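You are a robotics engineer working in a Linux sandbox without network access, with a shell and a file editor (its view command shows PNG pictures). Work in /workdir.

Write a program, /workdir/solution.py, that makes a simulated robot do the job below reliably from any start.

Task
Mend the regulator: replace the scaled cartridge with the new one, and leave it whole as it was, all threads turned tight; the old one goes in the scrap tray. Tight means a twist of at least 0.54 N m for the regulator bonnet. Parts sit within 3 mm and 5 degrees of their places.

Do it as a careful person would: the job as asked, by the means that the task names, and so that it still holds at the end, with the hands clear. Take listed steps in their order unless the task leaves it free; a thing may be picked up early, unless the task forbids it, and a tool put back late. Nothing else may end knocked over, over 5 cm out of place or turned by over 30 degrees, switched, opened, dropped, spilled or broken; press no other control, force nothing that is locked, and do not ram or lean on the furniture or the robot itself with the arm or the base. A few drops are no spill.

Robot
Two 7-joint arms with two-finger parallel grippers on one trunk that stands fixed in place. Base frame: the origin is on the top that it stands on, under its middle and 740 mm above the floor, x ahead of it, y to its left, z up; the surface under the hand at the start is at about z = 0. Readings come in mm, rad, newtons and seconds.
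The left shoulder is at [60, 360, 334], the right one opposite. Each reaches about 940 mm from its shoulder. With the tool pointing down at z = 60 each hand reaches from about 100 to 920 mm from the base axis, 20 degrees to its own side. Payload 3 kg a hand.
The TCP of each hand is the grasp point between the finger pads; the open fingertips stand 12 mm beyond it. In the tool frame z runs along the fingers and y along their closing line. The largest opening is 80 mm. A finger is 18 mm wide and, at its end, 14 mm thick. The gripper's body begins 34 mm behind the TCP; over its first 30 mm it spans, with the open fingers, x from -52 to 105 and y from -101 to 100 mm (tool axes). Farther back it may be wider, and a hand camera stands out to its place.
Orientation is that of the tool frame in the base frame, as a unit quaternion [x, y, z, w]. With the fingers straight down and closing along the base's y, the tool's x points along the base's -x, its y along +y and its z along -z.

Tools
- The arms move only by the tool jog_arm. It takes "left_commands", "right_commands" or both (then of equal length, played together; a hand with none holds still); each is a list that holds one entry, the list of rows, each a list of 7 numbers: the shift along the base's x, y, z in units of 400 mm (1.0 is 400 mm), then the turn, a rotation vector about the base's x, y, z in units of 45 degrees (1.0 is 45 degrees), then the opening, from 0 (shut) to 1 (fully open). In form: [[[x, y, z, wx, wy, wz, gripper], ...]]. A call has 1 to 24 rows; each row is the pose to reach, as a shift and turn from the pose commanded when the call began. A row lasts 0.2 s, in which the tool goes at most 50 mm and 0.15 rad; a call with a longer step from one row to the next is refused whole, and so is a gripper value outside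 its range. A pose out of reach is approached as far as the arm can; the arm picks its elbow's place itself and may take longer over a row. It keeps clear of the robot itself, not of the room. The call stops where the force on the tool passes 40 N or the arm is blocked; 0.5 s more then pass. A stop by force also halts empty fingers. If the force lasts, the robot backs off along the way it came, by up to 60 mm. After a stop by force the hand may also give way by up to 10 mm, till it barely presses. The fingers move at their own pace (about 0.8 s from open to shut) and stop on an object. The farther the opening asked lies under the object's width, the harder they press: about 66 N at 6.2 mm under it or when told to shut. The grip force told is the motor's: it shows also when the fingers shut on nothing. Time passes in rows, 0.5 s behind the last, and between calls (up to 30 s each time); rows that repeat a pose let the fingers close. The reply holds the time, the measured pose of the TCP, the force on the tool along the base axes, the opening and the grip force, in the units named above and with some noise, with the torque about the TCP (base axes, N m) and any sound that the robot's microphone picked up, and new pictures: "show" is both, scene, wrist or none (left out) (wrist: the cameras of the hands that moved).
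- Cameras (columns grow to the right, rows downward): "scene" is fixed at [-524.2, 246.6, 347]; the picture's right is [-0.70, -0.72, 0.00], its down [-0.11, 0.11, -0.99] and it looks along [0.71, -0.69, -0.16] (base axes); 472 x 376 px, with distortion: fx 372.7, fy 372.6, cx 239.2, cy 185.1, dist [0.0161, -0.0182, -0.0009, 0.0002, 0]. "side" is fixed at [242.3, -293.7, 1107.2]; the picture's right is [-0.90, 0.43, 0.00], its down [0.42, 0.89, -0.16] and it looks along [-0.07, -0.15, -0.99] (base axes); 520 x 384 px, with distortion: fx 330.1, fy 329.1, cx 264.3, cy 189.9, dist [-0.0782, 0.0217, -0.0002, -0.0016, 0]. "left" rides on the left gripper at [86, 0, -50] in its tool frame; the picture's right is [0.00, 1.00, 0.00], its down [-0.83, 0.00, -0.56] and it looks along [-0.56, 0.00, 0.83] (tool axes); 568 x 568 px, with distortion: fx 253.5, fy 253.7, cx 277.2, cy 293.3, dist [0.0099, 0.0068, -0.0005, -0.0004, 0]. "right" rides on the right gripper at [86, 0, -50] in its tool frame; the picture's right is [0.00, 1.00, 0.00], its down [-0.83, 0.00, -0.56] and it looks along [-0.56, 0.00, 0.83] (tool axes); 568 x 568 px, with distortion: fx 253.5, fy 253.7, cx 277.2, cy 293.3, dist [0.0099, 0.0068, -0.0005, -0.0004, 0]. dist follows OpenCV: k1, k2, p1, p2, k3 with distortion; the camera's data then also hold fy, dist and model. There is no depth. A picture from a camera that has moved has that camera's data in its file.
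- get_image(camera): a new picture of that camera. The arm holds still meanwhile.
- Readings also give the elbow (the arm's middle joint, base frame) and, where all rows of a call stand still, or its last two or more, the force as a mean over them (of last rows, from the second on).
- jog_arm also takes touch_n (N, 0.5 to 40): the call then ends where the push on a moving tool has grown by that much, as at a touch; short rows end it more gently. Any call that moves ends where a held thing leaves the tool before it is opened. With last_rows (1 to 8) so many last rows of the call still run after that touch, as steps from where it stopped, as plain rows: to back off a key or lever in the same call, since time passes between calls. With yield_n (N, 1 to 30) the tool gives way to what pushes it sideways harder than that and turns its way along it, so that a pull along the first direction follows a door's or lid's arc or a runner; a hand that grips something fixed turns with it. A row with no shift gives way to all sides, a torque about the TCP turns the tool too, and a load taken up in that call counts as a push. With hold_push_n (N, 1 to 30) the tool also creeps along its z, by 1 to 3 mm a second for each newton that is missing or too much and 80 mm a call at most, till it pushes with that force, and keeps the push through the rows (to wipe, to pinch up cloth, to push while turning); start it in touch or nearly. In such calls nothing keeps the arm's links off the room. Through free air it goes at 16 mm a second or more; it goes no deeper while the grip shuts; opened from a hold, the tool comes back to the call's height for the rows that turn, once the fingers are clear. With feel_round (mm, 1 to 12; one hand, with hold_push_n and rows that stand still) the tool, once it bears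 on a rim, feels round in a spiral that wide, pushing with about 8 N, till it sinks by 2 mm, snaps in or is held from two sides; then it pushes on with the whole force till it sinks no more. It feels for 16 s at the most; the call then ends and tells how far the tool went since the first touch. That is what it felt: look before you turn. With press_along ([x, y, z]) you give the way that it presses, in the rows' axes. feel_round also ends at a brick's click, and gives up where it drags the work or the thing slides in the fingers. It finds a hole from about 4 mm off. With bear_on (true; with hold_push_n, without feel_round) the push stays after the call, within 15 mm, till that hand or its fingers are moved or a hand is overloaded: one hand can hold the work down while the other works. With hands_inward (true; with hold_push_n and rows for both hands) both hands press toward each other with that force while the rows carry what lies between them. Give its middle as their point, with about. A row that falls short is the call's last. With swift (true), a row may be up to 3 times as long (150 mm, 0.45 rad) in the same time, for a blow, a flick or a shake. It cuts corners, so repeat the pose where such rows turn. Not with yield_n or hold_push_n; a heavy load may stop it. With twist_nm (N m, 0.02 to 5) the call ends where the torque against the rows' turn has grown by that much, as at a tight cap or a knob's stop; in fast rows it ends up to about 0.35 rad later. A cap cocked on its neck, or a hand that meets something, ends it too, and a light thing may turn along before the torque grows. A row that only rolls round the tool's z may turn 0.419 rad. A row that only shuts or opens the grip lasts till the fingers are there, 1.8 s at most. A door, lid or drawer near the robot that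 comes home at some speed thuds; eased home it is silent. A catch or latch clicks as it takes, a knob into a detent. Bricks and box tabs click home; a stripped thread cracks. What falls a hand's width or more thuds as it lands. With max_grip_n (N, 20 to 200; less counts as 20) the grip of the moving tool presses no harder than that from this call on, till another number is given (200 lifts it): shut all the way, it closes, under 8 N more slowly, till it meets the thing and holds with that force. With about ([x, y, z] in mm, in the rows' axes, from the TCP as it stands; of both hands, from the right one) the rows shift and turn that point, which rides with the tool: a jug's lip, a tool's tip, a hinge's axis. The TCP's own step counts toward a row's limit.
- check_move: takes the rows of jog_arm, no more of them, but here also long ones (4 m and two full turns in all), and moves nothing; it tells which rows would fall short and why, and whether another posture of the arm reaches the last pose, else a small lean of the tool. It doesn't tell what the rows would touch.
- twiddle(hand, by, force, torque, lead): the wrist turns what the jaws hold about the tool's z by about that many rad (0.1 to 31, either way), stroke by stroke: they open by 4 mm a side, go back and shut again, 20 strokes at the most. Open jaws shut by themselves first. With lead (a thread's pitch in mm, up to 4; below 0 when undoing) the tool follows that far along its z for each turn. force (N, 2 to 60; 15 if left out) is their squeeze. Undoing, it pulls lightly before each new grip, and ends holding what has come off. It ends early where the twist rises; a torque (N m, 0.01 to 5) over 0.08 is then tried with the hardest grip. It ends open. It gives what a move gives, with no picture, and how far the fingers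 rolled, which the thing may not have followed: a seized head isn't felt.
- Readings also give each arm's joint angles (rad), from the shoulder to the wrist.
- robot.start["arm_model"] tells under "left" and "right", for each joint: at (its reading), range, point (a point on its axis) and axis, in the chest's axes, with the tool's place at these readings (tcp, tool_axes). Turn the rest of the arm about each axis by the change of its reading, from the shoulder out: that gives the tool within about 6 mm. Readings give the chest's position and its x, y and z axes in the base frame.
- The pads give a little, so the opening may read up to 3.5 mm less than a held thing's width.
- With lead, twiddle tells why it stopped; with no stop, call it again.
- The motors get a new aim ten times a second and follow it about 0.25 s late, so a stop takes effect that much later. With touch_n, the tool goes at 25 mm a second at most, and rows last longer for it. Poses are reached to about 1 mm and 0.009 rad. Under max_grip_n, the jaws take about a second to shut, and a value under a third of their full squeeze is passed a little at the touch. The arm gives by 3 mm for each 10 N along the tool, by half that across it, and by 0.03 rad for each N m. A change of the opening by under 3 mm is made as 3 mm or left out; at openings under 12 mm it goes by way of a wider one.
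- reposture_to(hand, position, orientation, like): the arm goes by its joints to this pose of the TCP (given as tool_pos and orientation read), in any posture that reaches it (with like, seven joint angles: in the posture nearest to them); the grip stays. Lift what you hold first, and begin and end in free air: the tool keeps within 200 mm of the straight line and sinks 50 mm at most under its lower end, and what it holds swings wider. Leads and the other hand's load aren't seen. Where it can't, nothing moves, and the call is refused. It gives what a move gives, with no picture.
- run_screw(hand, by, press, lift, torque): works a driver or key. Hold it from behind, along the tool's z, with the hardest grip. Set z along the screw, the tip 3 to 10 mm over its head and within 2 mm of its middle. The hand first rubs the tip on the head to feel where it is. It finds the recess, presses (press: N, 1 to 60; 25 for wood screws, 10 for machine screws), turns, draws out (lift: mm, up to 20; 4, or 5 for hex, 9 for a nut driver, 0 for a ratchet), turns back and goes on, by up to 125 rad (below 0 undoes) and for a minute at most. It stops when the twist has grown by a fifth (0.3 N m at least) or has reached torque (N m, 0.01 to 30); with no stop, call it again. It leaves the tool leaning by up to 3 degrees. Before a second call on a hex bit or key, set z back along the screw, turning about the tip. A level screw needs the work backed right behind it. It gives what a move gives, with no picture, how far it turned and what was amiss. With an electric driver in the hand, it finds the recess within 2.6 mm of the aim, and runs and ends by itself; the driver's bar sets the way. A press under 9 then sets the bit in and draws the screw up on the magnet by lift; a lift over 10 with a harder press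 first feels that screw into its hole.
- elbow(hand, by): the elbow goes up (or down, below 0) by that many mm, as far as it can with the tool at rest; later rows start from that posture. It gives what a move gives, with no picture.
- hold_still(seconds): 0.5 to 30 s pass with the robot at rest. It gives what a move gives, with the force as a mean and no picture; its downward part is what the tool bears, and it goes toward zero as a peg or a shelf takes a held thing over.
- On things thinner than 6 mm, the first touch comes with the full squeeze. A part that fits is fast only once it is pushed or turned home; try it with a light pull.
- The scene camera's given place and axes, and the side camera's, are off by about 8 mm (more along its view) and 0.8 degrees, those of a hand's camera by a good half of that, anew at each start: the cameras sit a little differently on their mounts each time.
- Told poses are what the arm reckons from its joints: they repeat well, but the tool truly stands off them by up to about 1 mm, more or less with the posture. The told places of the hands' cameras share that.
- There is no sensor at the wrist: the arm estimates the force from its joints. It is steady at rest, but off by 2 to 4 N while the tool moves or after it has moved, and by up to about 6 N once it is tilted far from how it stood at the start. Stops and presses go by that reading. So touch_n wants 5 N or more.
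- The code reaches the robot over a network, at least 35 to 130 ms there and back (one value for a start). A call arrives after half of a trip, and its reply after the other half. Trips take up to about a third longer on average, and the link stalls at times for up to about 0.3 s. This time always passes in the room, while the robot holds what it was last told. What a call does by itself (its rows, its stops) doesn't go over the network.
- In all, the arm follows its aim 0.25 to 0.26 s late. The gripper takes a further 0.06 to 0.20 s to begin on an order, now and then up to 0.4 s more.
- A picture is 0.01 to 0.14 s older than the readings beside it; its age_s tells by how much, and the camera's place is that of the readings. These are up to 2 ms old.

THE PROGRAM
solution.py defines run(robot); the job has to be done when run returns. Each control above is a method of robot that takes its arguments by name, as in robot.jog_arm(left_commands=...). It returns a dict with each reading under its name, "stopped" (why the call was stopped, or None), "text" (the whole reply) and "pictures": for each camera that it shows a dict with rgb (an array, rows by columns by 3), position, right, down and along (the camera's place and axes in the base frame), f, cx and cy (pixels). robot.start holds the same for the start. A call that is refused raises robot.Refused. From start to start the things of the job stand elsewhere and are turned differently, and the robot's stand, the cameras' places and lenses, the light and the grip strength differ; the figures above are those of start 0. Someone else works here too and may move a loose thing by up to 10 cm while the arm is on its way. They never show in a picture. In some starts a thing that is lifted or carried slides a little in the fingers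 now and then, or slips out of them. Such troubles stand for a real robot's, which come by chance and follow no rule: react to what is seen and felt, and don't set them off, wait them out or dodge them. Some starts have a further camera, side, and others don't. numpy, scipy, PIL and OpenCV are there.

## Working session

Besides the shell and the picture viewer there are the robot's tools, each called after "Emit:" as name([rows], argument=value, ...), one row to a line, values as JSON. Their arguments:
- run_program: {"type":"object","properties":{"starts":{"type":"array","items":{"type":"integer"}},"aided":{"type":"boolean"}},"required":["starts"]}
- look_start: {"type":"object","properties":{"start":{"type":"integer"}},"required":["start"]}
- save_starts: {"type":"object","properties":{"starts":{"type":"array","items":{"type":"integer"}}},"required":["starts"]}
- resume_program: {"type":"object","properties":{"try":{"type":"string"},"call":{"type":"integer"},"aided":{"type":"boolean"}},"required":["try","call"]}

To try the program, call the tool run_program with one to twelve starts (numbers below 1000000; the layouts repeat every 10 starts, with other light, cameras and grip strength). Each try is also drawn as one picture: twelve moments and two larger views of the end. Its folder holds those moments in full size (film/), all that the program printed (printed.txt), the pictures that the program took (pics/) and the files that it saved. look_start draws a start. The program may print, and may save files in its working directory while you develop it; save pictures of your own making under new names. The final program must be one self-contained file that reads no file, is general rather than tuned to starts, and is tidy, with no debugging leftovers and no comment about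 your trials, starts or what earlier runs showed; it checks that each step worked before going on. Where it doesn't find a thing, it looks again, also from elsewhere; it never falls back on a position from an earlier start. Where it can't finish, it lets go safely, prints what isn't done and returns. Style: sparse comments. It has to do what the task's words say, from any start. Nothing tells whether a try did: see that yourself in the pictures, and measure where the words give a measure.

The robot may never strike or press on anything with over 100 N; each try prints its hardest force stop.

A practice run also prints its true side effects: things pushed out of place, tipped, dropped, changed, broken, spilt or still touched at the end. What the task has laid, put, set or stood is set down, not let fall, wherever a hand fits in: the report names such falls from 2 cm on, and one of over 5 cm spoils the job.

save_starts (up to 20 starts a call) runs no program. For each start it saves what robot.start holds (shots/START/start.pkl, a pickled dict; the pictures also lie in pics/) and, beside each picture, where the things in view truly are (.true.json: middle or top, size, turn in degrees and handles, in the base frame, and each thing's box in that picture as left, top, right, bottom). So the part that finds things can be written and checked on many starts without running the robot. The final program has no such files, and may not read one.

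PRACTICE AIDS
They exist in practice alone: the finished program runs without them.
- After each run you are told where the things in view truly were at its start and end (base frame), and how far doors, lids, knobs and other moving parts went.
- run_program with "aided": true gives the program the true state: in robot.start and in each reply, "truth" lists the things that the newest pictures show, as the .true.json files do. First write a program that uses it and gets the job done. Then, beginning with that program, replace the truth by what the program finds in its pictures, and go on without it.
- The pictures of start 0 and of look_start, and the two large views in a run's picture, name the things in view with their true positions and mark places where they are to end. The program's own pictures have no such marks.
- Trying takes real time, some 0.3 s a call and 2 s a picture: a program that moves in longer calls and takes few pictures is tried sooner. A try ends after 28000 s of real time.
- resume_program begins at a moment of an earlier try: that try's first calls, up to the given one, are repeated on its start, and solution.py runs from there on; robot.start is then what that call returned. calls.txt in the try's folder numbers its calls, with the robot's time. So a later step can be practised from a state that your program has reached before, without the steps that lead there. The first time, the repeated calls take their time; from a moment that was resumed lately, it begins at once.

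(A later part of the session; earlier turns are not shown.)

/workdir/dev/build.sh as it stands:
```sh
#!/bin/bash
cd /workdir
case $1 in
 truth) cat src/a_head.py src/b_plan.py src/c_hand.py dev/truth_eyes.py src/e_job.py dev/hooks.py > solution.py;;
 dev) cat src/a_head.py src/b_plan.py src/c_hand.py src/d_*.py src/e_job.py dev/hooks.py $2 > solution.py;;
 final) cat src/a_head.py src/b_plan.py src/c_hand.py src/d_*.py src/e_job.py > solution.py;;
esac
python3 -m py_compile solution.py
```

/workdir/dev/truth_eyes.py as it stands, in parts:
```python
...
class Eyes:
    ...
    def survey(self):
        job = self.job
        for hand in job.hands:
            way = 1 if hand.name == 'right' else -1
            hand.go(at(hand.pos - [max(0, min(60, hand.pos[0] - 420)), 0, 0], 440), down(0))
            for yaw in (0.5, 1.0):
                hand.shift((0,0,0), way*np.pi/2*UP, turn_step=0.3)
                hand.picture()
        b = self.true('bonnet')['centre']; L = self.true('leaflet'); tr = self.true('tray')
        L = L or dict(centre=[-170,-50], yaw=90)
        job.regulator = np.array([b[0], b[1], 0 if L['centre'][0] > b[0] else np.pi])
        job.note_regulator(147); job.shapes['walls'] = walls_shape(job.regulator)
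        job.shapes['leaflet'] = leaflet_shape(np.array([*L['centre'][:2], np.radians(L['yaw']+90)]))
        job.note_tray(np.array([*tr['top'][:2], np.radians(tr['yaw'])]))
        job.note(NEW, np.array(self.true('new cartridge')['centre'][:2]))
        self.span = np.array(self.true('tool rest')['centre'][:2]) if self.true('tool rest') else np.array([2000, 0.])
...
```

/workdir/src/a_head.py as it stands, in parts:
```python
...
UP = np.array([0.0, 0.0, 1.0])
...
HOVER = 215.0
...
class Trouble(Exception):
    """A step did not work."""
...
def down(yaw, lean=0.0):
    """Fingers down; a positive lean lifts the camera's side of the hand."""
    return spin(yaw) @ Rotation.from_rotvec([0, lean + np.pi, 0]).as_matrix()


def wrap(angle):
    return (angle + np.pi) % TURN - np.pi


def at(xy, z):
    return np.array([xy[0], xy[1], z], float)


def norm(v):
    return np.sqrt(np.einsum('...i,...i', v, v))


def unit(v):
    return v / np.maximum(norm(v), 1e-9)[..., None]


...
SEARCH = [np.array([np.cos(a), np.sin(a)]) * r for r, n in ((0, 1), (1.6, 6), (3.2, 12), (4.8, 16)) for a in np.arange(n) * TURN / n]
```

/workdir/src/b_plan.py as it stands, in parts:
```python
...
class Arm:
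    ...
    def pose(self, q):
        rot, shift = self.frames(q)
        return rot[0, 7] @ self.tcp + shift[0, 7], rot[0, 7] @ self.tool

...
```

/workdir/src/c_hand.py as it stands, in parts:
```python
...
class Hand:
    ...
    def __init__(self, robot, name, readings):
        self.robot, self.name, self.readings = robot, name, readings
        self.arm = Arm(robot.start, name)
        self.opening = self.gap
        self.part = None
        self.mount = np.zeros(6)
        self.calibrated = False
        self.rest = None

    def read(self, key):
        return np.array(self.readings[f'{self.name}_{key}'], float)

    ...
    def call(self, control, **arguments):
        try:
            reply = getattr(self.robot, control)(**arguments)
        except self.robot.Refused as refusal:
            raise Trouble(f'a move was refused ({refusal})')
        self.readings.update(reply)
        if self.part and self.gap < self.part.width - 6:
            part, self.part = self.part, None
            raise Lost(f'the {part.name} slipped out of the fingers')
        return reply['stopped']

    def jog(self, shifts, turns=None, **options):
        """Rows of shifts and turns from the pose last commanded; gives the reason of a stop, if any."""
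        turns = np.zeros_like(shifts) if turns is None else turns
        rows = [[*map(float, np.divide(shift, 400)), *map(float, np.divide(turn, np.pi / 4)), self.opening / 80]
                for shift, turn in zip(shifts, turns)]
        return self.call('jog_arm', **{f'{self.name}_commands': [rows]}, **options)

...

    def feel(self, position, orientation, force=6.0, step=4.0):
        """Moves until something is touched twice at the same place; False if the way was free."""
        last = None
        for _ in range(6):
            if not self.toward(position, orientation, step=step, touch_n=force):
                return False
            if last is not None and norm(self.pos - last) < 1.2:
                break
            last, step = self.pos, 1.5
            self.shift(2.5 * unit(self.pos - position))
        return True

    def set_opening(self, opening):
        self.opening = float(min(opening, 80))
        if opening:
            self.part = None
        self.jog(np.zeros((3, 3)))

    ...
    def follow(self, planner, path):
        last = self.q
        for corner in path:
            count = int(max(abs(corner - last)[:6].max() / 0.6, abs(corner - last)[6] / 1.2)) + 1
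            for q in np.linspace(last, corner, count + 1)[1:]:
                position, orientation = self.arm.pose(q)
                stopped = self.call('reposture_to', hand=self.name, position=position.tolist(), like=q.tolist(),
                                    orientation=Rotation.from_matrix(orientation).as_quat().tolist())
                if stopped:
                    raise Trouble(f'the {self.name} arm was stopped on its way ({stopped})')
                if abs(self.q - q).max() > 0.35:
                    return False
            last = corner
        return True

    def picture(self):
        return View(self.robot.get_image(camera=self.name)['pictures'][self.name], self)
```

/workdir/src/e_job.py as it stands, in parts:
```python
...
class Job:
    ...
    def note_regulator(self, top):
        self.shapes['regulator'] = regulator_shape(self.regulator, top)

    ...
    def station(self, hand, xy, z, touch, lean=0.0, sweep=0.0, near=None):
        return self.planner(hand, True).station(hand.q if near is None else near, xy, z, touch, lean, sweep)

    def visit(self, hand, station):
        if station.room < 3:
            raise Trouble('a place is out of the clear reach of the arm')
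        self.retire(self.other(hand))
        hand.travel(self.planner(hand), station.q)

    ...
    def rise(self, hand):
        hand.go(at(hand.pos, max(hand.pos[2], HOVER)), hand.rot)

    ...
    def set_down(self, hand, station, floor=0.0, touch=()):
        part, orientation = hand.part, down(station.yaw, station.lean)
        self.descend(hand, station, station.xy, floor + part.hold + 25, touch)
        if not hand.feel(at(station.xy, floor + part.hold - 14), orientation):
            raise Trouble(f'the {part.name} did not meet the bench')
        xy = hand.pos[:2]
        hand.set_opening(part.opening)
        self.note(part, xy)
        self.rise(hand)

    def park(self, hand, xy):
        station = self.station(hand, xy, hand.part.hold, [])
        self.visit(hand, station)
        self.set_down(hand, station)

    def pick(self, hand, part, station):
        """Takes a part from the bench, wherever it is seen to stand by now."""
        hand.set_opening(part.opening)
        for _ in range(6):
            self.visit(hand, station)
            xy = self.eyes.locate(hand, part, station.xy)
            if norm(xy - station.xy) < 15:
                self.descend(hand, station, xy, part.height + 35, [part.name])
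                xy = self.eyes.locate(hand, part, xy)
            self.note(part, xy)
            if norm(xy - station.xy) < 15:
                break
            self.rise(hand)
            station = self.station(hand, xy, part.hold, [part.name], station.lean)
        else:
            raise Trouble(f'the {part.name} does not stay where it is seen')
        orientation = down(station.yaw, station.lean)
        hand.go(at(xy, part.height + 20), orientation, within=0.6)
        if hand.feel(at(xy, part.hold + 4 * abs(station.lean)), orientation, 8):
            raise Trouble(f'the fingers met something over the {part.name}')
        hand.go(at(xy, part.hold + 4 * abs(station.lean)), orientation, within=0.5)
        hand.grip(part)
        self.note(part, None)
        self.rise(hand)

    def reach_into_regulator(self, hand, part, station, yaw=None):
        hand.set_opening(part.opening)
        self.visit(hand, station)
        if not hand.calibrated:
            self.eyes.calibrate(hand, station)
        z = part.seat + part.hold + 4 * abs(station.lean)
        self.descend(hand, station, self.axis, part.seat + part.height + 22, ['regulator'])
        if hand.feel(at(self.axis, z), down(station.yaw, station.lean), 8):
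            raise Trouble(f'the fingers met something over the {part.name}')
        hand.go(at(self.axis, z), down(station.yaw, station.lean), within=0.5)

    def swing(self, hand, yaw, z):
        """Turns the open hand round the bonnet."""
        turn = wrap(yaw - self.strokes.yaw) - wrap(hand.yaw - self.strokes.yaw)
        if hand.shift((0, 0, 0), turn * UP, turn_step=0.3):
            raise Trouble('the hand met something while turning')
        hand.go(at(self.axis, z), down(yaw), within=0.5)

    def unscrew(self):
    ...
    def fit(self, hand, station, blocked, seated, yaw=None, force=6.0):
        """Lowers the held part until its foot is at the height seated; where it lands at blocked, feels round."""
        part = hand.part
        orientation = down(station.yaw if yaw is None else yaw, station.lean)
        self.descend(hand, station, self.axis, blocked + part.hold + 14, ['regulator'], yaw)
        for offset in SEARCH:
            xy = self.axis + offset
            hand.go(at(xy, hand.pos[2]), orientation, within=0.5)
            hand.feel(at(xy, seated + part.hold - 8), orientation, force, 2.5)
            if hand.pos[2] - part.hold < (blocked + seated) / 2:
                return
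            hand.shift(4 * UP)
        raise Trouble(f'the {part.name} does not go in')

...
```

```bash
cd /workdir && python3 - <<'E'
p='src/c_hand.py'; s=open(p).read()
old=s[s.index("    def jog(self"):s.index("    def feel(self")]
new='''    def jog(self, shifts, turns, **options):
        """Rows of shifts and turns from the aim, which is the pose last commanded; gives the reason of a stop."""
        rows = [[*map(float, shift / 400), *map(float, turn / (np.pi / 4)), self.opening / 80] for shift, turn in zip(shifts, turns)]
        self.aim = self.aim + shifts[-1]
        self.aim_rot = Rotation.from_rotvec(turns[-1]).as_matrix() @ self.aim_rot
        return self.call('jog_arm', **{f'{self.name}_commands': [rows]}, **options)

    def tie_aim(self):
        """Without a load the hand stands within a hair of its aim."""
        self.aim = np.clip(self.aim, self.pos - 0.7, self.pos + 0.7)
        turn = Rotation.from_matrix(self.aim_rot @ self.rot.T).as_rotvec()
        self.aim_rot = Rotation.from_rotvec(np.clip(turn, -0.007, 0.007)).as_matrix() @ self.rot

    def shift(self, by, turn=(0, 0, 0), step=35.0, turn_step=0.13, **options):
        count = int(max(norm(np.array(by, float)) / step, norm(np.array(turn, float)) / turn_step)) + 1
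        for first in range(0, count, 22):
            shares = np.arange(1, min(22, count - first) + 1) / count
            shares = np.append(shares, shares[-1])
            stopped = self.jog(np.outer(shares, by), np.outer(shares, turn), **options)
            if stopped:
                return stopped
        return None

    def toward(self, position, orientation, **options):
        return self.shift(position - self.aim, Rotation.from_matrix(orientation @ self.aim_rot.T).as_rotvec(), **options)

    def go(self, position, orientation, within=2.0, **options):
        """A straight move through free air."""
        for _ in range(3):
            stopped = self.toward(position, orientation, **options)
            if stopped:
                raise Trouble(f'the {self.name} hand was stopped on its way ({stopped})')
            self.tie_aim()
            if norm(position - self.aim) < within:
                return
        if norm(position - self.aim) > 3:
            raise Trouble(f'the {self.name} hand did not reach its aim')

'''
s=s.replace(old,new)
s=s.replace("        self.opening = self.gap\n","        self.opening, self.aim, self.aim_rot = self.gap, self.pos, self.rot\n")
s=s.replace("        self.readings.update(reply)\n","        self.readings.update(reply)\n        if reply['stopped']:\n            self.aim, self.aim_rot = self.pos, self.rot\n")
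s=s.replace("self.jog(np.zeros((3, 3)))","self.jog(np.zeros((3, 3)), np.zeros((3, 3)))")
s=s.replace("""                position, orientation = self.arm.pose(q)
                stopped = self.call('reposture_to', hand=self.name, position=position.tolist(), like=q.tolist(),
                                    orientation=Rotation.from_matrix(orientation).as_quat().tolist())
""","""                self.aim, self.aim_rot = self.arm.pose(q)
                stopped = self.call('reposture_to', hand=self.name, position=self.aim.tolist(), like=q.tolist(),
                                    orientation=Rotation.from_matrix(self.aim_rot).as_quat().tolist())
""")
s=s.replace("""            last, step = self.pos, 1.5
            self.shift(2.5 * unit(self.pos - position))
""","""            last, step = self.pos, 1.5
            self.aim[:2] = position[:2]
            self.shift(2.5 * UP)
""")
open(p,'w').write(s)
p='src/e_job.py'; s=open(p).read()
s=s.replace("""        hand.go(at(xy, part.hold + 4 * abs(station.lean)), orientation, within=0.5)
        hand.grip""","        hand.grip")
s=s.replace("""        hand.go(at(self.axis, z), down(station.yaw, station.lean), within=0.5)
""","")
s=s.replace("""        turn = wrap(yaw - self.strokes.yaw) - wrap(hand.yaw - self.strokes.yaw)
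        if hand.shift((0, 0, 0), turn * UP, turn_step=0.3):
            raise Trouble('the hand met something while turning')
        hand.go(at(self.axis, z), down(yaw), within=0.5)
""","""        hand.tie_aim()
        hand.go(at(self.axis, z), down(yaw), turn_step=0.14)
""")
s=s.replace("hand.go(at(hand.pos, max(hand.pos[2], HOVER)), hand.rot)","hand.go(at(hand.aim, max(hand.pos[2], HOVER)), hand.aim_rot, within=5)")
s=s.replace("seated + part.hold - 8","seated + part.hold - 13")
s=s.replace("""        self.rise(hand)
        self.note_regulator(78)
""","""        self.rise(hand)
        self.note_regulator(78)
        hand.picture()
""")
s=s.replace("""        self.visit(hand, station)
        self.set_down(hand, station)
""","""        self.visit(hand, station)
        hand.picture()
        self.set_down(hand, station)
""")
s=s.replace("""        for offset in SEARCH:
""","""        hand.picture()
        for offset in SEARCH:
""")
open(p,'w').write(s)
E
dev/build.sh truth
```

```text
(no output)
```

Emit:
run_program(starts=[21,22,23,24,25,26,27,28,29], aided=true)

```text
start 21: the program ran to its end; ended at 572 s after 352 calls; force stops 0; side effects: none; picture: runs/010_start21/film.png
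truly, at the start (base frame, mm): new cartridge middle [194.0, -94.0, 28.0], turned -177.0 degrees; regulator bonnet middle [301.0, -150.0, 106.0], turned -90.0 degrees; scrap tray top [115.0, -646.0, 4.0], turned -89.0 degrees; leaflet middle [561.0, -161.0, 133.0], turned -75.0 degrees; bonnet spanner middle [289.0, -384.0, 22.0], turned 15.0 degrees; tool rest middle [289.0, -384.0, 10.0], turned 15.0 degrees
truly, at the end (base frame, mm): new cartridge middle [301.0, -150.0, 66.0], turned -161.0 degrees; regulator bonnet middle [301.0, -150.0, 106.0], turned -59.0 degrees; scaled cartridge middle [115.0, -645.0, 32.0], turned 150.0 degrees; scrap tray top [115.0, -646.0, 4.0], turned -89.0 degrees
rew_on l t547  [300.6, -149.7, 119.5] y131.3 F [1.7, -0.3, 0.1] Tz 0.03 g 33.8   [or bonnet [ 0. -0. 13.] t0]  
332 screw_on l t548  [300.7, -149.7, 119.5] y129.1 F [2.3, -1.5, -0.2] Tz 0.21 g 33.8   [or bonnet [ 0. -0. 13.] t0]  
333 screw_on l t549  [300.7, -149.7, 119.5] y126.8 F [1.8, 0.2, -1.6] Tz 0.34 g 33.8   [or bonnet [ 0. -0. 13.] t0]  
334 screw_on l t550  [300.7, -149.6, 119.5] y124.8 F [0.4, 0.9, 0.0] Tz 0.36 g 33.8   [or bonnet [ 0. -0. 13.] t0]  
335 screw_on l t551  [300.7, -149.6, 119.5] y122.4 F [-0.4, 1.0, 0.8] Tz 0.45 g 33.8   [or bonnet [ 0. -0. 13.] t0]  
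336 screw_on l t552  [300.7, -149.6, 119.5] y120.4 F [1.1, -1.6, 0.3] Tz 0.49 g 33.8   [or bonnet [ 0. -0. 13.] t0]  
337 screw_on l t553  [300.7, -149.6, 119.5] y118.4 F [2.4, -1.1, -0.1] Tz 0.64 g 33.8   [or bonnet [ 0. -0. 13.] t0]  
338 screw_on l t554  [300.7, -149.6, 119.5] y116.1 F [2.7, -0.3, 0.0] Tz 0.75 g 33.8   [or bonnet [ 0. -0. 13.] t0]  
339 screw_on l t555  [300.7, -149.6, 119.5] y113.8 F [0.1, -0.7, 0.1] Tz 0.72 g 33.8   [or bonnet [ 0. -0. 13.] t0]  
340 screw_on l t556  [300.7, -149.6, 119.5] y111.8 F [-1.7, 0.3, 1.8] Tz 0.78 g 34.2   [or bonnet [ 0. -0. 13.] t0]  
341 screw_on l t557  [300.7, -149.6, 119.5] y109.4 F [-1.4, -0.3, 0.3] Tz 0.74 g 34.2   [or bonnet [ 1. -0. 13.] t0]  
342 screw_on l t558  [300.7, -149.6, 119.5] y106.9 F [-0.6, -1.5, 0.6] Tz 0.67 g 34.2   [or bonnet [ 0. -0. 13.] t0]  
343 screw_on l t559  [300.8, -149.7, 119.5] y104.2 F [0.5, -0.4, 1.0] Tz 0.51 g 34.2   [or bonnet [ 0. -0. 13.] t0]  
344 screw_on l t560  [300.8, -149.6, 119.5] y101.8 F [1.4, -0.2, 1.0] Tz 0.42 g 33.8   [or bonnet [ 0. -0. 13.] t0]  
345 screw_on l t561  [300.8, -149.7, 119.5] y99.5 F [2.5, -0.1, 2.1] Tz 0.34 g 33.8   [or bonnet [ 0. -0. 13.] t0]  
346 screw_on l t562  [300.8, -150.0, 119.6] y98.2 F [1.7, -2.9, 1.9] Tz 0.77 g 33.8   [or bonnet [ 0. -0. 14.] t0]  
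347 screw_on l t563  [300.8, -149.9, 119.6] y96.2 F [0.8, -0.5, 0.9] Tz 0.95 g 33.8   [or bonnet [ 0. -0. 14.] t0]  
348 screw_on>set_opening l t564  [300.8, -149.9, 119.5] y94.1 F [1.6, 0.2, 0.3] Tz 0.08 g 54.0    
349 screw_on>rise>go l t566  [300.3, -149.7, 215.3] y94.1 F [0.0, 1.4, 0.5] Tz 0.2 g 54.0    
350 retire>travel l t568  [539.5, 125.8, 334.8] y151.4 F [-0.2, -0.6, 0.5] Tz 0.13 g 54.0  dev 0.09   
351 retire>travel l t570  [512.4, 452.1, 483.7] y-147.5 F [0.1, -0.4, 1.7] Tz 0.03 g 54.0  dev 0.02   
352 retire>travel l t572  [270.1, 688.2, 440.1] y-93.6 F [1.0, 0.2, 1.5] Tz 0.15 g 54.0  dev 0.02

start 22: the program ran to its end; ended at 167 s after 81 calls; force stops 0; side effects: prv spring is still touched; picture: runs/010_start22/film.png
truly, at the start (base frame, mm): new cartridge middle [148.0, -189.0, 28.0], turned -4.0 degrees; regulator bonnet middle [301.0, -200.0, 106.0], turned -90.0 degrees; leaflet middle [495.0, -120.0, 133.0], turned -80.0 degrees; bonnet spanner middle [221.0, -471.0, 22.0], turned 2.0 degrees; tool rest middle [220.0, -471.0, 10.0], turned 2.0 degrees
truly, at the end (base frame, mm): new cartridge middle [148.0, -189.0, 28.0], turned -4.0 degrees; regulator spring middle [301.0, -199.0, 203.0], turned -90.0 degrees; regulator bonnet middle [201.0, 41.0, 41.0], turned 25.0 degrees; scaled cartridge middle [301.0, -200.0, 66.0], turned -90.0 degrees; scrap tray top [74.0, -704.0, 4.0], turned -114.0 degrees; leaflet middle [495.0, -120.0, 133.0], turned -80.0 degrees; bonnet spanner middle [221.0, -471.0, 22.0], turned 2.0 degrees; tool rest middle [220.0, -471.0, 10.0], turned 2.0 degrees
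 Tz -0.04 g 33.9  dev 0.02  [or bonnet [ 1. -0. 14.] t0]  
68 _run_module_as_main>_run_code>park>picture PIC p08
69 park>set_down>descend>go l t145  [200.6, 39.6, 79.8] y-121.3 F [0.7, 0.3, -1.8] Tz 0.07 g 33.9   [or bonnet [ 1.  0. 15.] t0]  
70 park>set_down>feel l t147  [200.9, 40.6, 55.9] y-121.2 F [-0.2, -0.8, -3.1] Tz 0.05 g 33.9   [or bonnet [ 0. -0. 15.] t0] STOP stopped in row 8 (left hand): the force on the tool changed by as much as was asked; the c 
71 park>set_down>feel l t148  [201.3, 39.8, 58.3] y-121.3 F [-0.5, -0.6, -1.5] Tz 0.01 g 33.9   [or bonnet [ 0. -0. 14.] t0]  
72 park>set_down>feel l t150  [201.5, 39.9, 55.6] y-121.3 F [-1.6, 0.2, -0.3] Tz 0.01 g 33.9   [or bonnet [ 1. -0. 15.] t0] STOP stopped in row 3 (left hand): the force on the tool changed by as much as was asked; the c 
73 park>set_down>set_opening l t151  [201.4, 40.1, 55.8] y-121.3 F [-1.0, -0.7, -1.6] Tz -0.04 g 53.9    
74 park>set_down>rise>go l t153  [201.4, 40.3, 214.8] y-121.2 F [-0.3, 0.4, -1.3] Tz 0.09 g 53.9    
75 _spring>reach_into_regulator>set_opening l t158 cpu3.3 [201.3, 40.3, 214.6] y-121.2 F [-0.3, 0.4, -1.3] Tz 0.08 g 47.9    
76 spring>reach_into_regulator>visit>travel l t159  [245.2, -85.5, 227.4] y-129.6 F [0.8, -0.7, -1.4] Tz 0.03 g 47.9  dev 0.07   
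77 spring>reach_into_regulator>visit>travel l t161  [302.1, -200.1, 214.6] y-134.5 F [-1.1, -0.3, 0.1] Tz 0.03 g 47.9  dev 0.01   
78 t_spring>reach_into_regulator>descend>go l t162  [301.4, -199.6, 142.0] y-134.5 F [-0.2, -1.0, -1.7] Tz 0.0 g 47.9    
79 lift_spring>reach_into_regulator>feel l t164  [301.8, -199.9, 110.7] y-134.5 F [-0.5, -1.6, 0.9] Tz 0.12 g 47.9    
80 lift_spring>grip>set_opening l t166  [301.9, -199.8, 110.8] y-134.5 F [-0.2, -1.5, 0.9] Tz 0.1 g 25.2   [or spring [-0.  0. 12.] t0]  
81 lift_spring>rise>go l t167  [301.1, -199.9, 215.3] y-134.5 F [-0.9, -0.7, -0.1] Tz -0.05 g 25.2   [or spring [ 1. -1. 11.] t0]  
Traceback (most recent call last):
  File "solution.py", line 834, in run
    try: _run(Spy(robot))
         ~~~~^^^^^^^^^^^^
  File "solution.py", line 790, in run
    Job(robot).run()
    ~~~~~~~~~~~~~~^^
  File "solution.py", line 780, in run
    self.park(self.main, spot)
    ~~~~~~~~~^^^^^^^^^^^^^^^^^
  File "solution.py", line 602, in park
    self.visit(hand, station)
    ~~~~~~~~~~^^^^^^^^^^^^^^^
  File "solution.py", line 527, in visit
    raise Trouble('a place is out of the clear reach of the arm')
<run_path>.Trouble: a place is out of the clear reach of the arm

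start 23: the program ran to its end; ended at 0 s after 1 calls; force stops 0; side effects: none; picture: runs/010_start23/film.png
truly, at the start (base frame, mm): new cartridge middle [165.0, 62.0, 28.0], turned -28.0 degrees; regulator bonnet middle [301.0, 50.0, 106.0], turned -90.0 degrees; scrap tray top [116.0, -109.0, 4.0], turned 89.0 degrees; bonnet spanner middle [451.0, -310.0, 22.0], turned 0.0 degrees; tool rest middle [451.0, -310.0, 10.0], turned 0.0 degrees; leaflet middle [583.0, 70.0, 133.0], turned -90.0 degrees; diaphragm box middle [661.0, 550.0, 30.0], turned -86.0 degrees
truly, at the end (base frame, mm): new cartridge middle [165.0, 62.0, 28.0], turned -28.0 degrees; regulator bonnet middle [301.0, 50.0, 106.0], turned -90.0 degrees; scrap tray top [116.0, -109.0, 4.0], turned 89.0 degrees; bonnet spanner middle [451.0, -310.0, 22.0], turned 0.0 degrees; tool rest middle [451.0, -310.0, 10.0], turned 0.0 degrees; leaflet middle [583.0, 70.0, 133.0], turned -90.0 degrees; diaphragm box middle [661.0, 550.0, 30.0], turned -86.0 degrees
1 survey>go REFUSED 1.00125 is not a number from 0 to 1
Traceback (most recent call last):
  File "solution.py", line 332, in call
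    reply = getattr(self.robot, control)(**arguments)
  File "solution.py", line 809, in f
    try: r = getattr(s._r, name)(**kw)
             ~~~~~~~~~~~~~~~~~~~^^^^^^
Refused: 1.00125 is not a number from 0 to 1

During handling of the above exception, another exception occurred:

Traceback (most recent call last):
  File "solution.py", line 834, in run
    try: _run(Spy(robot))
         ~~~~^^^^^^^^^^^^
  File "solution.py", line 790, in run
    Job(robot).run()
    ~~~~~~~~~~~~~~^^
  File "solution.py", line 769, in run
    self.eyes.survey()
    ~~~~~~~~~~~~~~~~^^
  File "solution.py", line 445, in survey
    hand.go(at(hand.pos - [max(0, min(60, hand.pos[0] - 420)), 0, 0], 440), down(0))
    ~~~~~~~^^^^^^^^^^^^^^^^^^^^^^^^^^^^^^^^^^^^^^^^^^^^^^^^^^^^^^^^^^^^^^^^^^^^^^^^^
  File "solution.py", line 372, in go
    stopped = self.toward(position, orientation, **options)
  File "solution.py", line 367, in toward
    return self.shift(position - self.aim, Rotation.from_matrix(orientation @ self.aim_rot.T).as_rotvec(), **options)
           ~~~~~~~~~~^^^^^^^^^^^^^^^^^^^^^^^^^^^^^^^^^^^^^^^^^^^^^^^^^^^^^^^^^^^^^^^^^^^^^^^^^^^^^^^^^^^^^^^^^^^^^^^^
  File "solution.py", line 361, in shift
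    stopped = self.jog(np.outer(shares, by), np.outer(shares, turn), **options)
  File "solution.py", line 348, in jog
    return self.call('jog_arm', **{f'{self.name}_commands': [rows]}, **options)
           ~~~~~~~~~^^^^^^^^^^^^^^^^^^^^^^^^^^^^^^^^^^^^^^^^^^^^^^^^^^^^^^^^^^^
  File "solution.py", line 334, in call
    raise Trouble(f'a move was refused ({refusal})')
<run_path>.Trouble: a move was refused (1.00125 is not a number from 0 to 1)

start 24: the program ran to its end; ended at 0 s after 1 calls; force stops 0; side effects: none; picture: runs/010_start24/film.png
truly, at the start (base frame, mm): new cartridge middle [382.0, -282.0, 28.0], turned -160.0 degrees; regulator bonnet middle [301.0, -150.0, 106.0], turned -90.0 degrees; scrap tray top [169.0, -615.0, 4.0], turned -129.0 degrees; leaflet middle [557.0, -92.0, 133.0], turned -82.0 degrees; bonnet spanner middle [320.0, -425.0, 22.0], turned -20.0 degrees; tool rest middle [320.0, -425.0, 10.0], turned -20.0 degrees
truly, at the end (base frame, mm): new cartridge middle [382.0, -282.0, 28.0], turned -160.0 degrees; regulator bonnet middle [301.0, -150.0, 106.0], turned -90.0 degrees; scrap tray top [169.0, -615.0, 4.0], turned -129.0 degrees; leaflet middle [557.0, -92.0, 133.0], turned -82.0 degrees; bonnet spanner middle [320.0, -425.0, 22.0], turned -20.0 degrees; tool rest middle [320.0, -425.0, 10.0], turned -20.0 degrees
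1 survey>go REFUSED 1.00125 is not a number from 0 to 1
Traceback (most recent call last):
  File "solution.py", line 332, in call
    reply = getattr(self.robot, control)(**arguments)
  File "solution.py", line 809, in f
    try: r = getattr(s._r, name)(**kw)
             ~~~~~~~~~~~~~~~~~~~^^^^^^
Refused: 1.00125 is not a number from 0 to 1

During handling of the above exception, another exception occurred:

Traceback (most recent call last):
  File "solution.py", line 834, in run
    try: _run(Spy(robot))
         ~~~~^^^^^^^^^^^^
  File "solution.py", line 790, in run
    Job(robot).run()
    ~~~~~~~~~~~~~~^^
  File "solution.py", line 769, in run
    self.eyes.survey()
    ~~~~~~~~~~~~~~~~^^
  File "solution.py", line 445, in survey
    hand.go(at(hand.pos - [max(0, min(60, hand.pos[0] - 420)), 0, 0], 440), down(0))
    ~~~~~~~^^^^^^^^^^^^^^^^^^^^^^^^^^^^^^^^^^^^^^^^^^^^^^^^^^^^^^^^^^^^^^^^^^^^^^^^^
  File "solution.py", line 372, in go
    stopped = self.toward(position, orientation, **options)
  File "solution.py", line 367, in toward
    return self.shift(position - self.aim, Rotation.from_matrix(orientation @ self.aim_rot.T).as_rotvec(), **options)
           ~~~~~~~~~~^^^^^^^^^^^^^^^^^^^^^^^^^^^^^^^^^^^^^^^^^^^^^^^^^^^^^^^^^^^^^^^^^^^^^^^^^^^^^^^^^^^^^^^^^^^^^^^^
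  File "solution.py", line 361, in shift
    stopped = self.jog(np.outer(shares, by), np.outer(shares, turn), **options)
  File "solution.py", line 348, in jog
    return self.call('jog_arm', **{f'{self.name}_commands': [rows]}, **options)
           ~~~~~~~~~^^^^^^^^^^^^^^^^^^^^^^^^^^^^^^^^^^^^^^^^^^^^^^^^^^^^^^^^^^^
  File "solution.py", line 334, in call
    raise Trouble(f'a move was refused ({refusal})')
<run_path>.Trouble: a move was refused (1.00125 is not a number from 0 to 1)

start 25: the program ran to its end; ended at 219 s after 112 calls; force stops 0; side effects: prv worn is still touched; picture: runs/010_start25/film.png
truly, at the start (base frame, mm): new cartridge middle [358.0, -70.0, 28.0], turned 161.0 degrees; regulator bonnet middle [301.0, 150.0, 106.0], turned -90.0 degrees; scrap tray top [73.0, -172.0, 4.0], turned -96.0 degrees; leaflet middle [506.0, 62.0, 133.0], turned -90.0 degrees; bonnet spanner middle [465.0, -234.0, 22.0], turned -20.0 degrees; tool rest middle [465.0, -234.0, 10.0], turned -20.0 degrees
truly, at the end (base frame, mm): new cartridge middle [358.0, -70.0, 28.0], turned 161.0 degrees; regulator spring middle [182.0, 11.0, 21.0], turned 177.0 degrees; regulator bonnet middle [143.0, 149.0, 41.0], turned -117.0 degrees; scaled cartridge middle [100.0, -76.0, 145.0], turned 178.0 degrees; scrap tray top [73.0, -172.0, 4.0], turned -96.0 degrees; scrap tray middle [73.0, -172.0, 13.0], turned -96.0 degrees; tool rest middle [465.0, -234.0, 10.0], turned -20.0 degrees; bonnet spanner middle [465.0, -234.0, 22.0], turned -20.0 degrees; leaflet middle [506.0, 62.0, 133.0], turned -90.0 degrees
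0.4] Tz 0.21 g 14.4   [cartridge [ 0. -0. 25.] t0]  
106 scrap_old l t212  [300.4, 150.0, 141.5] y-131.5 F [0.3, -0.7, -1.0] Tz 0.01 g 14.4   [cartridge [ 1. -1. 25.] t0]  
107 scrap_old>rise>go l t214  [300.1, 150.1, 214.8] y-131.3 F [-0.7, -1.0, -1.0] Tz 0.04 g 14.4   [cartridge [-0. -0. 26.] t0]  
108 _run_module_as_main>_run_code>scrap_old>picture PIC p11
109 scrap_old>visit>travel l t215  [254.7, 70.7, 179.6] y-163.9 F [-1.1, -0.1, -0.1] Tz 0.04 g 14.4  dev 0.04  [cartridge [-0. -1. 26.] t16]  
110 scrap_old>visit>travel l t217  [175.6, -43.7, 170.1] y160.1 F [-1.6, -0.9, -0.5] Tz 0.12 g 14.4  dev 0.01  [cartridge [-1. -1. 26.] t15]  
111 scrap_old>visit>travel l t218  [100.1, -81.7, 170.5] y135.5 F [-0.4, -1.0, -1.2] Tz -0.01 g 14.4  dev 0.01  [cartridge [-0. -0. 26.] t11]  
112 scrap_old>visit>travel REFUSED it found no way there; nothing moved
Traceback (most recent call last):
  File "solution.py", line 332, in call
    reply = getattr(self.robot, control)(**arguments)
  File "solution.py", line 809, in f
    try: r = getattr(s._r, name)(**kw)
             ~~~~~~~~~~~~~~~~~~~^^^^^^
Refused: it found no way there; nothing moved

During handling of the above exception, another exception occurred:

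Traceback (most recent call last):
  File "solution.py", line 834, in run
    try: _run(Spy(robot))
         ~~~~^^^^^^^^^^^^
  File "solution.py", line 790, in run
    Job(robot).run()
    ~~~~~~~~~~~~~~^^
  File "solution.py", line 781, in run
    self.scrap_old()
    ~~~~~~~~~~~~~~^^
  File "solution.py", line 700, in scrap_old
    self.visit(hand, goal)
    ~~~~~~~~~~^^^^^^^^^^^^
  File "solution.py", line 529, in visit
    hand.travel(self.planner(hand), station.q)
    ~~~~~~~~~~~^^^^^^^^^^^^^^^^^^^^^^^^^^^^^^^
  File "solution.py", line 410, in travel
    if self.follow(planner, planner.path(self.q, goal)):
       ~~~~~~~~~~~^^^^^^^^^^^^^^^^^^^^^^^^^^^^^^^^^^^^^
  File "solution.py", line 420, in follow
    stopped = self.call('reposture_to', hand=self.name, position=self.aim.tolist(), like=q.tolist(),
  File "solution.py", line 334, in call
    raise Trouble(f'a move was refused ({refusal})')
<run_path>.Trouble: a move was refused (it found no way there; nothing moved)

start 26: the program ran to its end; ended at 224 s after 110 calls; force stops 0; side effects: prv worn is still touched; picture: runs/010_start26/film.png
truly, at the start (base frame, mm): new cartridge middle [293.0, 193.0, 28.0], turned 113.0 degrees; regulator bonnet middle [201.0, 150.0, 106.0], turned -90.0 degrees; scrap tray top [64.0, -172.0, 4.0], turned -81.0 degrees; leaflet middle [518.0, 69.0, 133.0], turned -91.0 degrees; diaphragm box middle [561.0, 650.0, 30.0], turned -86.0 degrees
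truly, at the end (base frame, mm): new cartridge middle [293.0, 193.0, 28.0], turned 113.0 degrees; regulator spring middle [320.0, 369.0, 21.0], turned -79.0 degrees; regulator bonnet middle [340.0, 49.0, 41.0], turned -21.0 degrees; scaled cartridge middle [228.0, 135.0, 142.0], turned -29.0 degrees; scrap tray top [64.0, -172.0, 4.0], turned -81.0 degrees; leaflet middle [518.0, 69.0, 133.0], turned -91.0 degrees; bonnet spanner middle [293.0, -160.0, 22.0], turned -2.0 degrees; tool rest middle [293.0, -160.0, 10.0], turned -2.0 degrees; scrap tray middle [64.0, -172.0, 13.0], turned -81.0 degrees
01.1, 149.7, 93.0] y149.8 F [0.2, -0.8, 0.7] Tz -0.11 g 54.0    
104 scrap_old>grip>set_opening l t213  [201.1, 149.7, 93.0] y150.0 F [-0.2, -0.8, 1.0] Tz -0.04 g 14.7   [cartridge [ 9. -0. 25.] t0]  
105 scrap_old l t217  [201.2, 150.0, 143.1] y149.9 F [0.2, -0.9, -0.3] Tz -0.17 g 14.7   [cartridge [ 9.  0. 25.] t0]  
106 scrap_old>rise>go l t219  [200.9, 150.2, 214.8] y149.8 F [0.3, -0.4, -0.1] Tz -0.05 g 14.7   [cartridge [ 9.  0. 25.] t0]  
107 _run_module_as_main>_run_code>scrap_old>picture PIC p11
108 scrap_old>visit>travel l t221  [208.0, 173.8, 174.7] y-176.1 F [0.6, 0.5, 2.1] Tz -0.04 g 14.7  dev 0.02  [cartridge [ 9. -0. 26.] t43]  
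109 scrap_old>visit>travel l t224  [217.5, 113.4, 155.1] y-135.6 F [1.4, 1.1, 2.1] Tz 0.11 g 14.7  dev 0.05  [cartridge [ 9. -1. 26.] t61]  
110 scrap_old>visit>travel REFUSED it found no way there; nothing moved
Traceback (most recent call last):
  File "solution.py", line 332, in call
    reply = getattr(self.robot, control)(**arguments)
  File "solution.py", line 809, in f
    try: r = getattr(s._r, name)(**kw)
             ~~~~~~~~~~~~~~~~~~~^^^^^^
Refused: it found no way there; nothing moved

During handling of the above exception, another exception occurred:

Traceback (most recent call last):
  File "solution.py", line 834, in run
    try: _run(Spy(robot))
         ~~~~^^^^^^^^^^^^
  File "solution.py", line 790, in run
    Job(robot).run()
    ~~~~~~~~~~~~~~^^
  File "solution.py", line 781, in run
    self.scrap_old()
    ~~~~~~~~~~~~~~^^
  File "solution.py", line 700, in scrap_old
    self.visit(hand, goal)
    ~~~~~~~~~~^^^^^^^^^^^^
  File "solution.py", line 529, in visit
    hand.travel(self.planner(hand), station.q)
    ~~~~~~~~~~~^^^^^^^^^^^^^^^^^^^^^^^^^^^^^^^
  File "solution.py", line 410, in travel
    if self.follow(planner, planner.path(self.q, goal)):
       ~~~~~~~~~~~^^^^^^^^^^^^^^^^^^^^^^^^^^^^^^^^^^^^^
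  File "solution.py", line 420, in follow
    stopped = self.call('reposture_to', hand=self.name, position=self.aim.tolist(), like=q.tolist(),
  File "solution.py", line 334, in call
    raise Trouble(f'a move was refused ({refusal})')
<run_path>.Trouble: a move was refused (it found no way there; nothing moved)

start 27: the program ran to its end; ended at 11 s after 10 calls; force stops 0; side effects: none; picture: runs/010_start27/film.png
truly, at the start (base frame, mm): new cartridge middle [246.0, -85.0, 28.0], turned -39.0 degrees; regulator bonnet middle [99.0, -50.0, 106.0], turned 90.0 degrees; scrap tray top [346.0, 278.0, 4.0], turned 72.0 degrees; scrap tray middle [346.0, 278.0, 13.0], turned 72.0 degrees
truly, at the end (base frame, mm): new cartridge middle [246.0, -85.0, 28.0], turned -39.0 degrees; regulator bonnet middle [99.0, -50.0, 106.0], turned 90.0 degrees; scrap tray top [346.0, 278.0, 4.0], turned 72.0 degrees; scrap tray middle [346.0, 278.0, 13.0], turned 72.0 degrees
1 survey>go r t1  [476.9, -275.7, 439.9] y-0.0 F [-0.3, 0.3, -1.3] Tz -0.06 g 80.0    
2 survey r t3  [476.9, -275.0, 440.7] y90.2 F [-2.4, -0.4, -1.0] Tz 0.02 g 80.0    
3 _run_module_as_main>_run_code>survey>picture PIC p01
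4 survey r t5  [477.1, -275.0, 439.7] y180.0 F [-1.0, -0.9, -1.0] Tz 0.02 g 80.0    
5 _run_module_as_main>_run_code>survey>picture PIC p02
6 survey>go l t7  [434.5, 215.2, 440.0] y0.2 F [-0.9, 0.4, 1.9] Tz -0.01 g 80.0    
7 survey l t9  [434.6, 215.1, 439.6] y-90.2 F [0.8, 0.1, 0.5] Tz -0.07 g 80.0    
8 _run_module_as_main>_run_code>survey>picture PIC p03
9 survey l t11  [434.5, 215.6, 439.9] y179.7 F [1.2, 1.4, 1.5] Tz 0.0 g 80.0    
10 _run_module_as_main>_run_code>survey>picture PIC p04
Traceback (most recent call last):
  File "solution.py", line 834, in run
    try: _run(Spy(robot))
         ~~~~^^^^^^^^^^^^
  File "solution.py", line 790, in run
    Job(robot).run()
    ~~~~~~~~~~~~~~^^
  File "solution.py", line 769, in run
    self.eyes.survey()
    ~~~~~~~~~~~~~~~~^^
  File "solution.py", line 454, in survey
    job.note_tray(np.array([*tr['top'][:2], np.radians(tr['yaw'])]))
                             ~~^^^^^^^
KeyError: 'top'

start 28: the program ran to its end; ended at 171 s after 84 calls; force stops 0; side effects: prv spring is still touched; picture: runs/010_start28/film.png
truly, at the start (base frame, mm): new cartridge middle [270.0, -399.0, 28.0], turned -41.0 degrees; regulator bonnet middle [251.0, -200.0, 106.0], turned -90.0 degrees; scrap tray top [68.0, -679.0, 4.0], turned -69.0 degrees; leaflet middle [460.0, -60.0, 133.0], turned -69.0 degrees; bonnet spanner middle [302.0, -494.0, 22.0], turned 8.0 degrees; tool rest middle [302.0, -494.0, 10.0], turned 8.0 degrees
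truly, at the end (base frame, mm): new cartridge middle [270.0, -399.0, 28.0], turned -41.0 degrees; regulator spring middle [191.0, 60.0, 203.0], turned -67.0 degrees; regulator bonnet middle [132.0, -120.0, 41.0], turned 142.0 degrees; scaled cartridge middle [251.0, -200.0, 66.0], turned -90.0 degrees; scrap tray top [68.0, -679.0, 4.0], turned -69.0 degrees; leaflet middle [460.0, -60.0, 133.0], turned -69.0 degrees; bonnet spanner middle [302.0, -494.0, 22.0], turned 8.0 degrees; tool rest middle [302.0, -494.0, 10.0], turned 8.0 degrees
t [-1.  1. 15.] t0] STOP stopped in row 8 (left hand): the force on the tool changed by as much as was asked; the c 
72 park>set_down>feel l t150  [130.8, -120.0, 58.1] y-4.7 F [0.2, -0.6, -2.0] Tz 0.06 g 33.9   [or bonnet [-0.  0. 14.] t0]  
73 park>set_down>feel l t152  [131.5, -119.9, 55.8] y-4.6 F [0.5, -0.8, -2.0] Tz -0.06 g 33.9   [or bonnet [-1. -0. 15.] t0] STOP stopped in row 4 (left hand): the force on the tool changed by as much as was asked; the c 
74 park>set_down>set_opening l t154  [131.5, -119.9, 55.6] y-4.6 F [0.4, -0.9, -0.5] Tz -0.08 g 53.9    
75 park>set_down>rise>go l t156  [130.9, -119.9, 215.2] y-4.6 F [0.5, -0.6, 0.9] Tz -0.04 g 53.9    
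76 _spring>reach_into_regulator>set_opening l t159 cpu1.9 [131.0, -120.0, 215.2] y-4.6 F [0.5, -0.5, 0.9] Tz -0.04 g 47.9    
77 spring>reach_into_regulator>visit>travel l t160  [251.1, -200.7, 214.6] y-12.9 F [1.6, -1.9, 0.4] Tz -0.18 g 47.9  dev 0.01   
78 t_spring>reach_into_regulator>descend>go l t162  [251.0, -199.8, 142.0] y-12.7 F [0.2, -0.7, -0.1] Tz 0.06 g 47.9    
79 lift_spring>reach_into_regulator>feel l t164  [250.9, -199.6, 111.2] y-12.7 F [0.7, -1.4, 0.8] Tz 0.08 g 47.9    
80 lift_spring>grip>set_opening l t166  [250.9, -199.6, 111.1] y-12.7 F [0.6, -1.4, 1.0] Tz 0.09 g 25.2   [or spring [-0. -0. 12.] t0]  
81 lift_spring>rise>go l t167  [250.8, -200.5, 215.2] y-12.7 F [0.5, -1.2, -0.3] Tz -0.04 g 25.2   [or spring [-0.  1. 12.] t0]  
82 park>visit>travel l t169  [193.6, -70.2, 222.2] y-6.0 F [-1.0, -1.6, -0.2] Tz 0.02 g 25.2  dev 0.01  [or spring [ 0. -0. 12.] t6]  
83 park>visit>travel l t171  [191.2, 60.2, 215.5] y10.4 F [0.8, -1.3, -0.2] Tz -0.15 g 25.2  dev 0.01  [or spring [ 0. -0. 12.] t0]  
84 _run_module_as_main>_run_code>park>picture PIC p09
Traceback (most recent call last):
  File "solution.py", line 834, in run
    try: _run(Spy(robot))
         ~~~~^^^^^^^^^^^^
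  File "solution.py", line 790, in run
    Job(robot).run()
    ~~~~~~~~~~~~~~^^
  File "solution.py", line 780, in run
    self.park(self.main, spot)
    ~~~~~~~~~^^^^^^^^^^^^^^^^^
  File "solution.py", line 604, in park
    self.set_down(hand, station)
    ~~~~~~~~~~~~~^^^^^^^^^^^^^^^
  File "solution.py", line 592, in set_down
    self.descend(hand, station, station.xy, floor + part.hold + 25, touch)
    ~~~~~~~~~~~~^^^^^^^^^^^^^^^^^^^^^^^^^^^^^^^^^^^^^^^^^^^^^^^^^^^^^^^^^^
  File "solution.py", line 536, in descend
    raise Trouble('the way down is not clear')
<run_path>.Trouble: the way down is not clear

start 29: the program ran to its end; ended at 238 s after 129 calls; force stops 1, the hardest at 40 N; side effects: none; picture: runs/010_start29/film.png
truly, at the start (base frame, mm): new cartridge middle [266.0, -399.0, 28.0], turned -122.0 degrees; regulator bonnet middle [251.0, -200.0, 106.0], turned -90.0 degrees; scrap tray top [-7.0, -605.0, 4.0], turned -108.0 degrees; leaflet middle [502.0, -213.0, 133.0], turned -97.0 degrees; bonnet spanner middle [225.0, -613.0, 22.0], turned 22.0 degrees; tool rest middle [225.0, -613.0, 10.0], turned 22.0 degrees
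truly, at the end (base frame, mm): new cartridge middle [266.0, -399.0, 28.0], turned -122.0 degrees; regulator spring middle [250.0, 60.0, 21.0], turned -91.0 degrees; regulator bonnet middle [90.0, -161.0, 41.0], turned 22.0 degrees; scaled cartridge middle [-6.0, -605.0, 32.0], turned 131.0 degrees; scrap tray top [-7.0, -605.0, 4.0], turned -108.0 degrees; bonnet spanner middle [225.0, -613.0, 22.0], turned 22.0 degrees; tool rest middle [225.0, -613.0, 10.0], turned 22.0 degrees; scrap tray middle [-7.0, -605.0, 13.0], turned -108.0 degrees
ed by as much as was asked; the  ['stops so far: 1, the hardest at 40 N']
125 scrap_old>set_down>set_opening r t229  [-6.8, -605.4, 58.7] y-105.1 F [0.4, -2.4, -2.3] Tz 0.08 g 43.5    ['stops so far: 1, the hardest at 40 N']
126 scrap_old>set_down>rise>go r t231  [-7.2, -604.7, 214.9] y-105.1 F [0.1, -2.0, -2.6] Tz -0.12 g 43.5    ['stops so far: 1, the hardest at 40 N']
127 fit_new>pick>set_opening r t237 cpu4.9 [-7.2, -604.9, 214.9] y-105.1 F [0.0, -1.8, -2.6] Tz -0.14 g 43.5    ['stops so far: 1, the hardest at 40 N']
128 fit_new>pick>visit>travel r t238  [122.7, -587.8, 214.0] y-86.6 F [0.3, -2.7, -1.8] Tz 0.05 g 43.5  dev 0.00   ['stops so far: 1, the hardest at 40 N']
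129 fit_new>pick>visit>travel REFUSED it found no way there; nothing moved
Traceback (most recent call last):
  File "solution.py", line 332, in call
    reply = getattr(self.robot, control)(**arguments)
  File "solution.py", line 809, in f
    try: r = getattr(s._r, name)(**kw)
             ~~~~~~~~~~~~~~~~~~~^^^^^^
Refused: it found no way there; nothing moved

During handling of the above exception, another exception occurred:

Traceback (most recent call last):
  File "solution.py", line 834, in run
    try: _run(Spy(robot))
         ~~~~^^^^^^^^^^^^
  File "solution.py", line 790, in run
    Job(robot).run()
    ~~~~~~~~~~~~~~^^
  File "solution.py", line 782, in run
    self.fit_new()
    ~~~~~~~~~~~~^^
  File "solution.py", line 724, in fit_new
    self.pick(hand, NEW, source)
    ~~~~~~~~~^^^^^^^^^^^^^^^^^^^
  File "solution.py", line 610, in pick
    self.visit(hand, station)
    ~~~~~~~~~~^^^^^^^^^^^^^^^
  File "solution.py", line 529, in visit
    hand.travel(self.planner(hand), station.q)
    ~~~~~~~~~~~^^^^^^^^^^^^^^^^^^^^^^^^^^^^^^^
  File "solution.py", line 410, in travel
    if self.follow(planner, planner.path(self.q, goal)):
       ~~~~~~~~~~~^^^^^^^^^^^^^^^^^^^^^^^^^^^^^^^^^^^^^
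  File "solution.py", line 420, in follow
    stopped = self.call('reposture_to', hand=self.name, position=self.aim.tolist(), like=q.tolist(),
  File "solution.py", line 334, in call
    raise Trouble(f'a move was refused ({refusal})')
<run_path>.Trouble: a move was refused (it found no way there; nothing moved)
```

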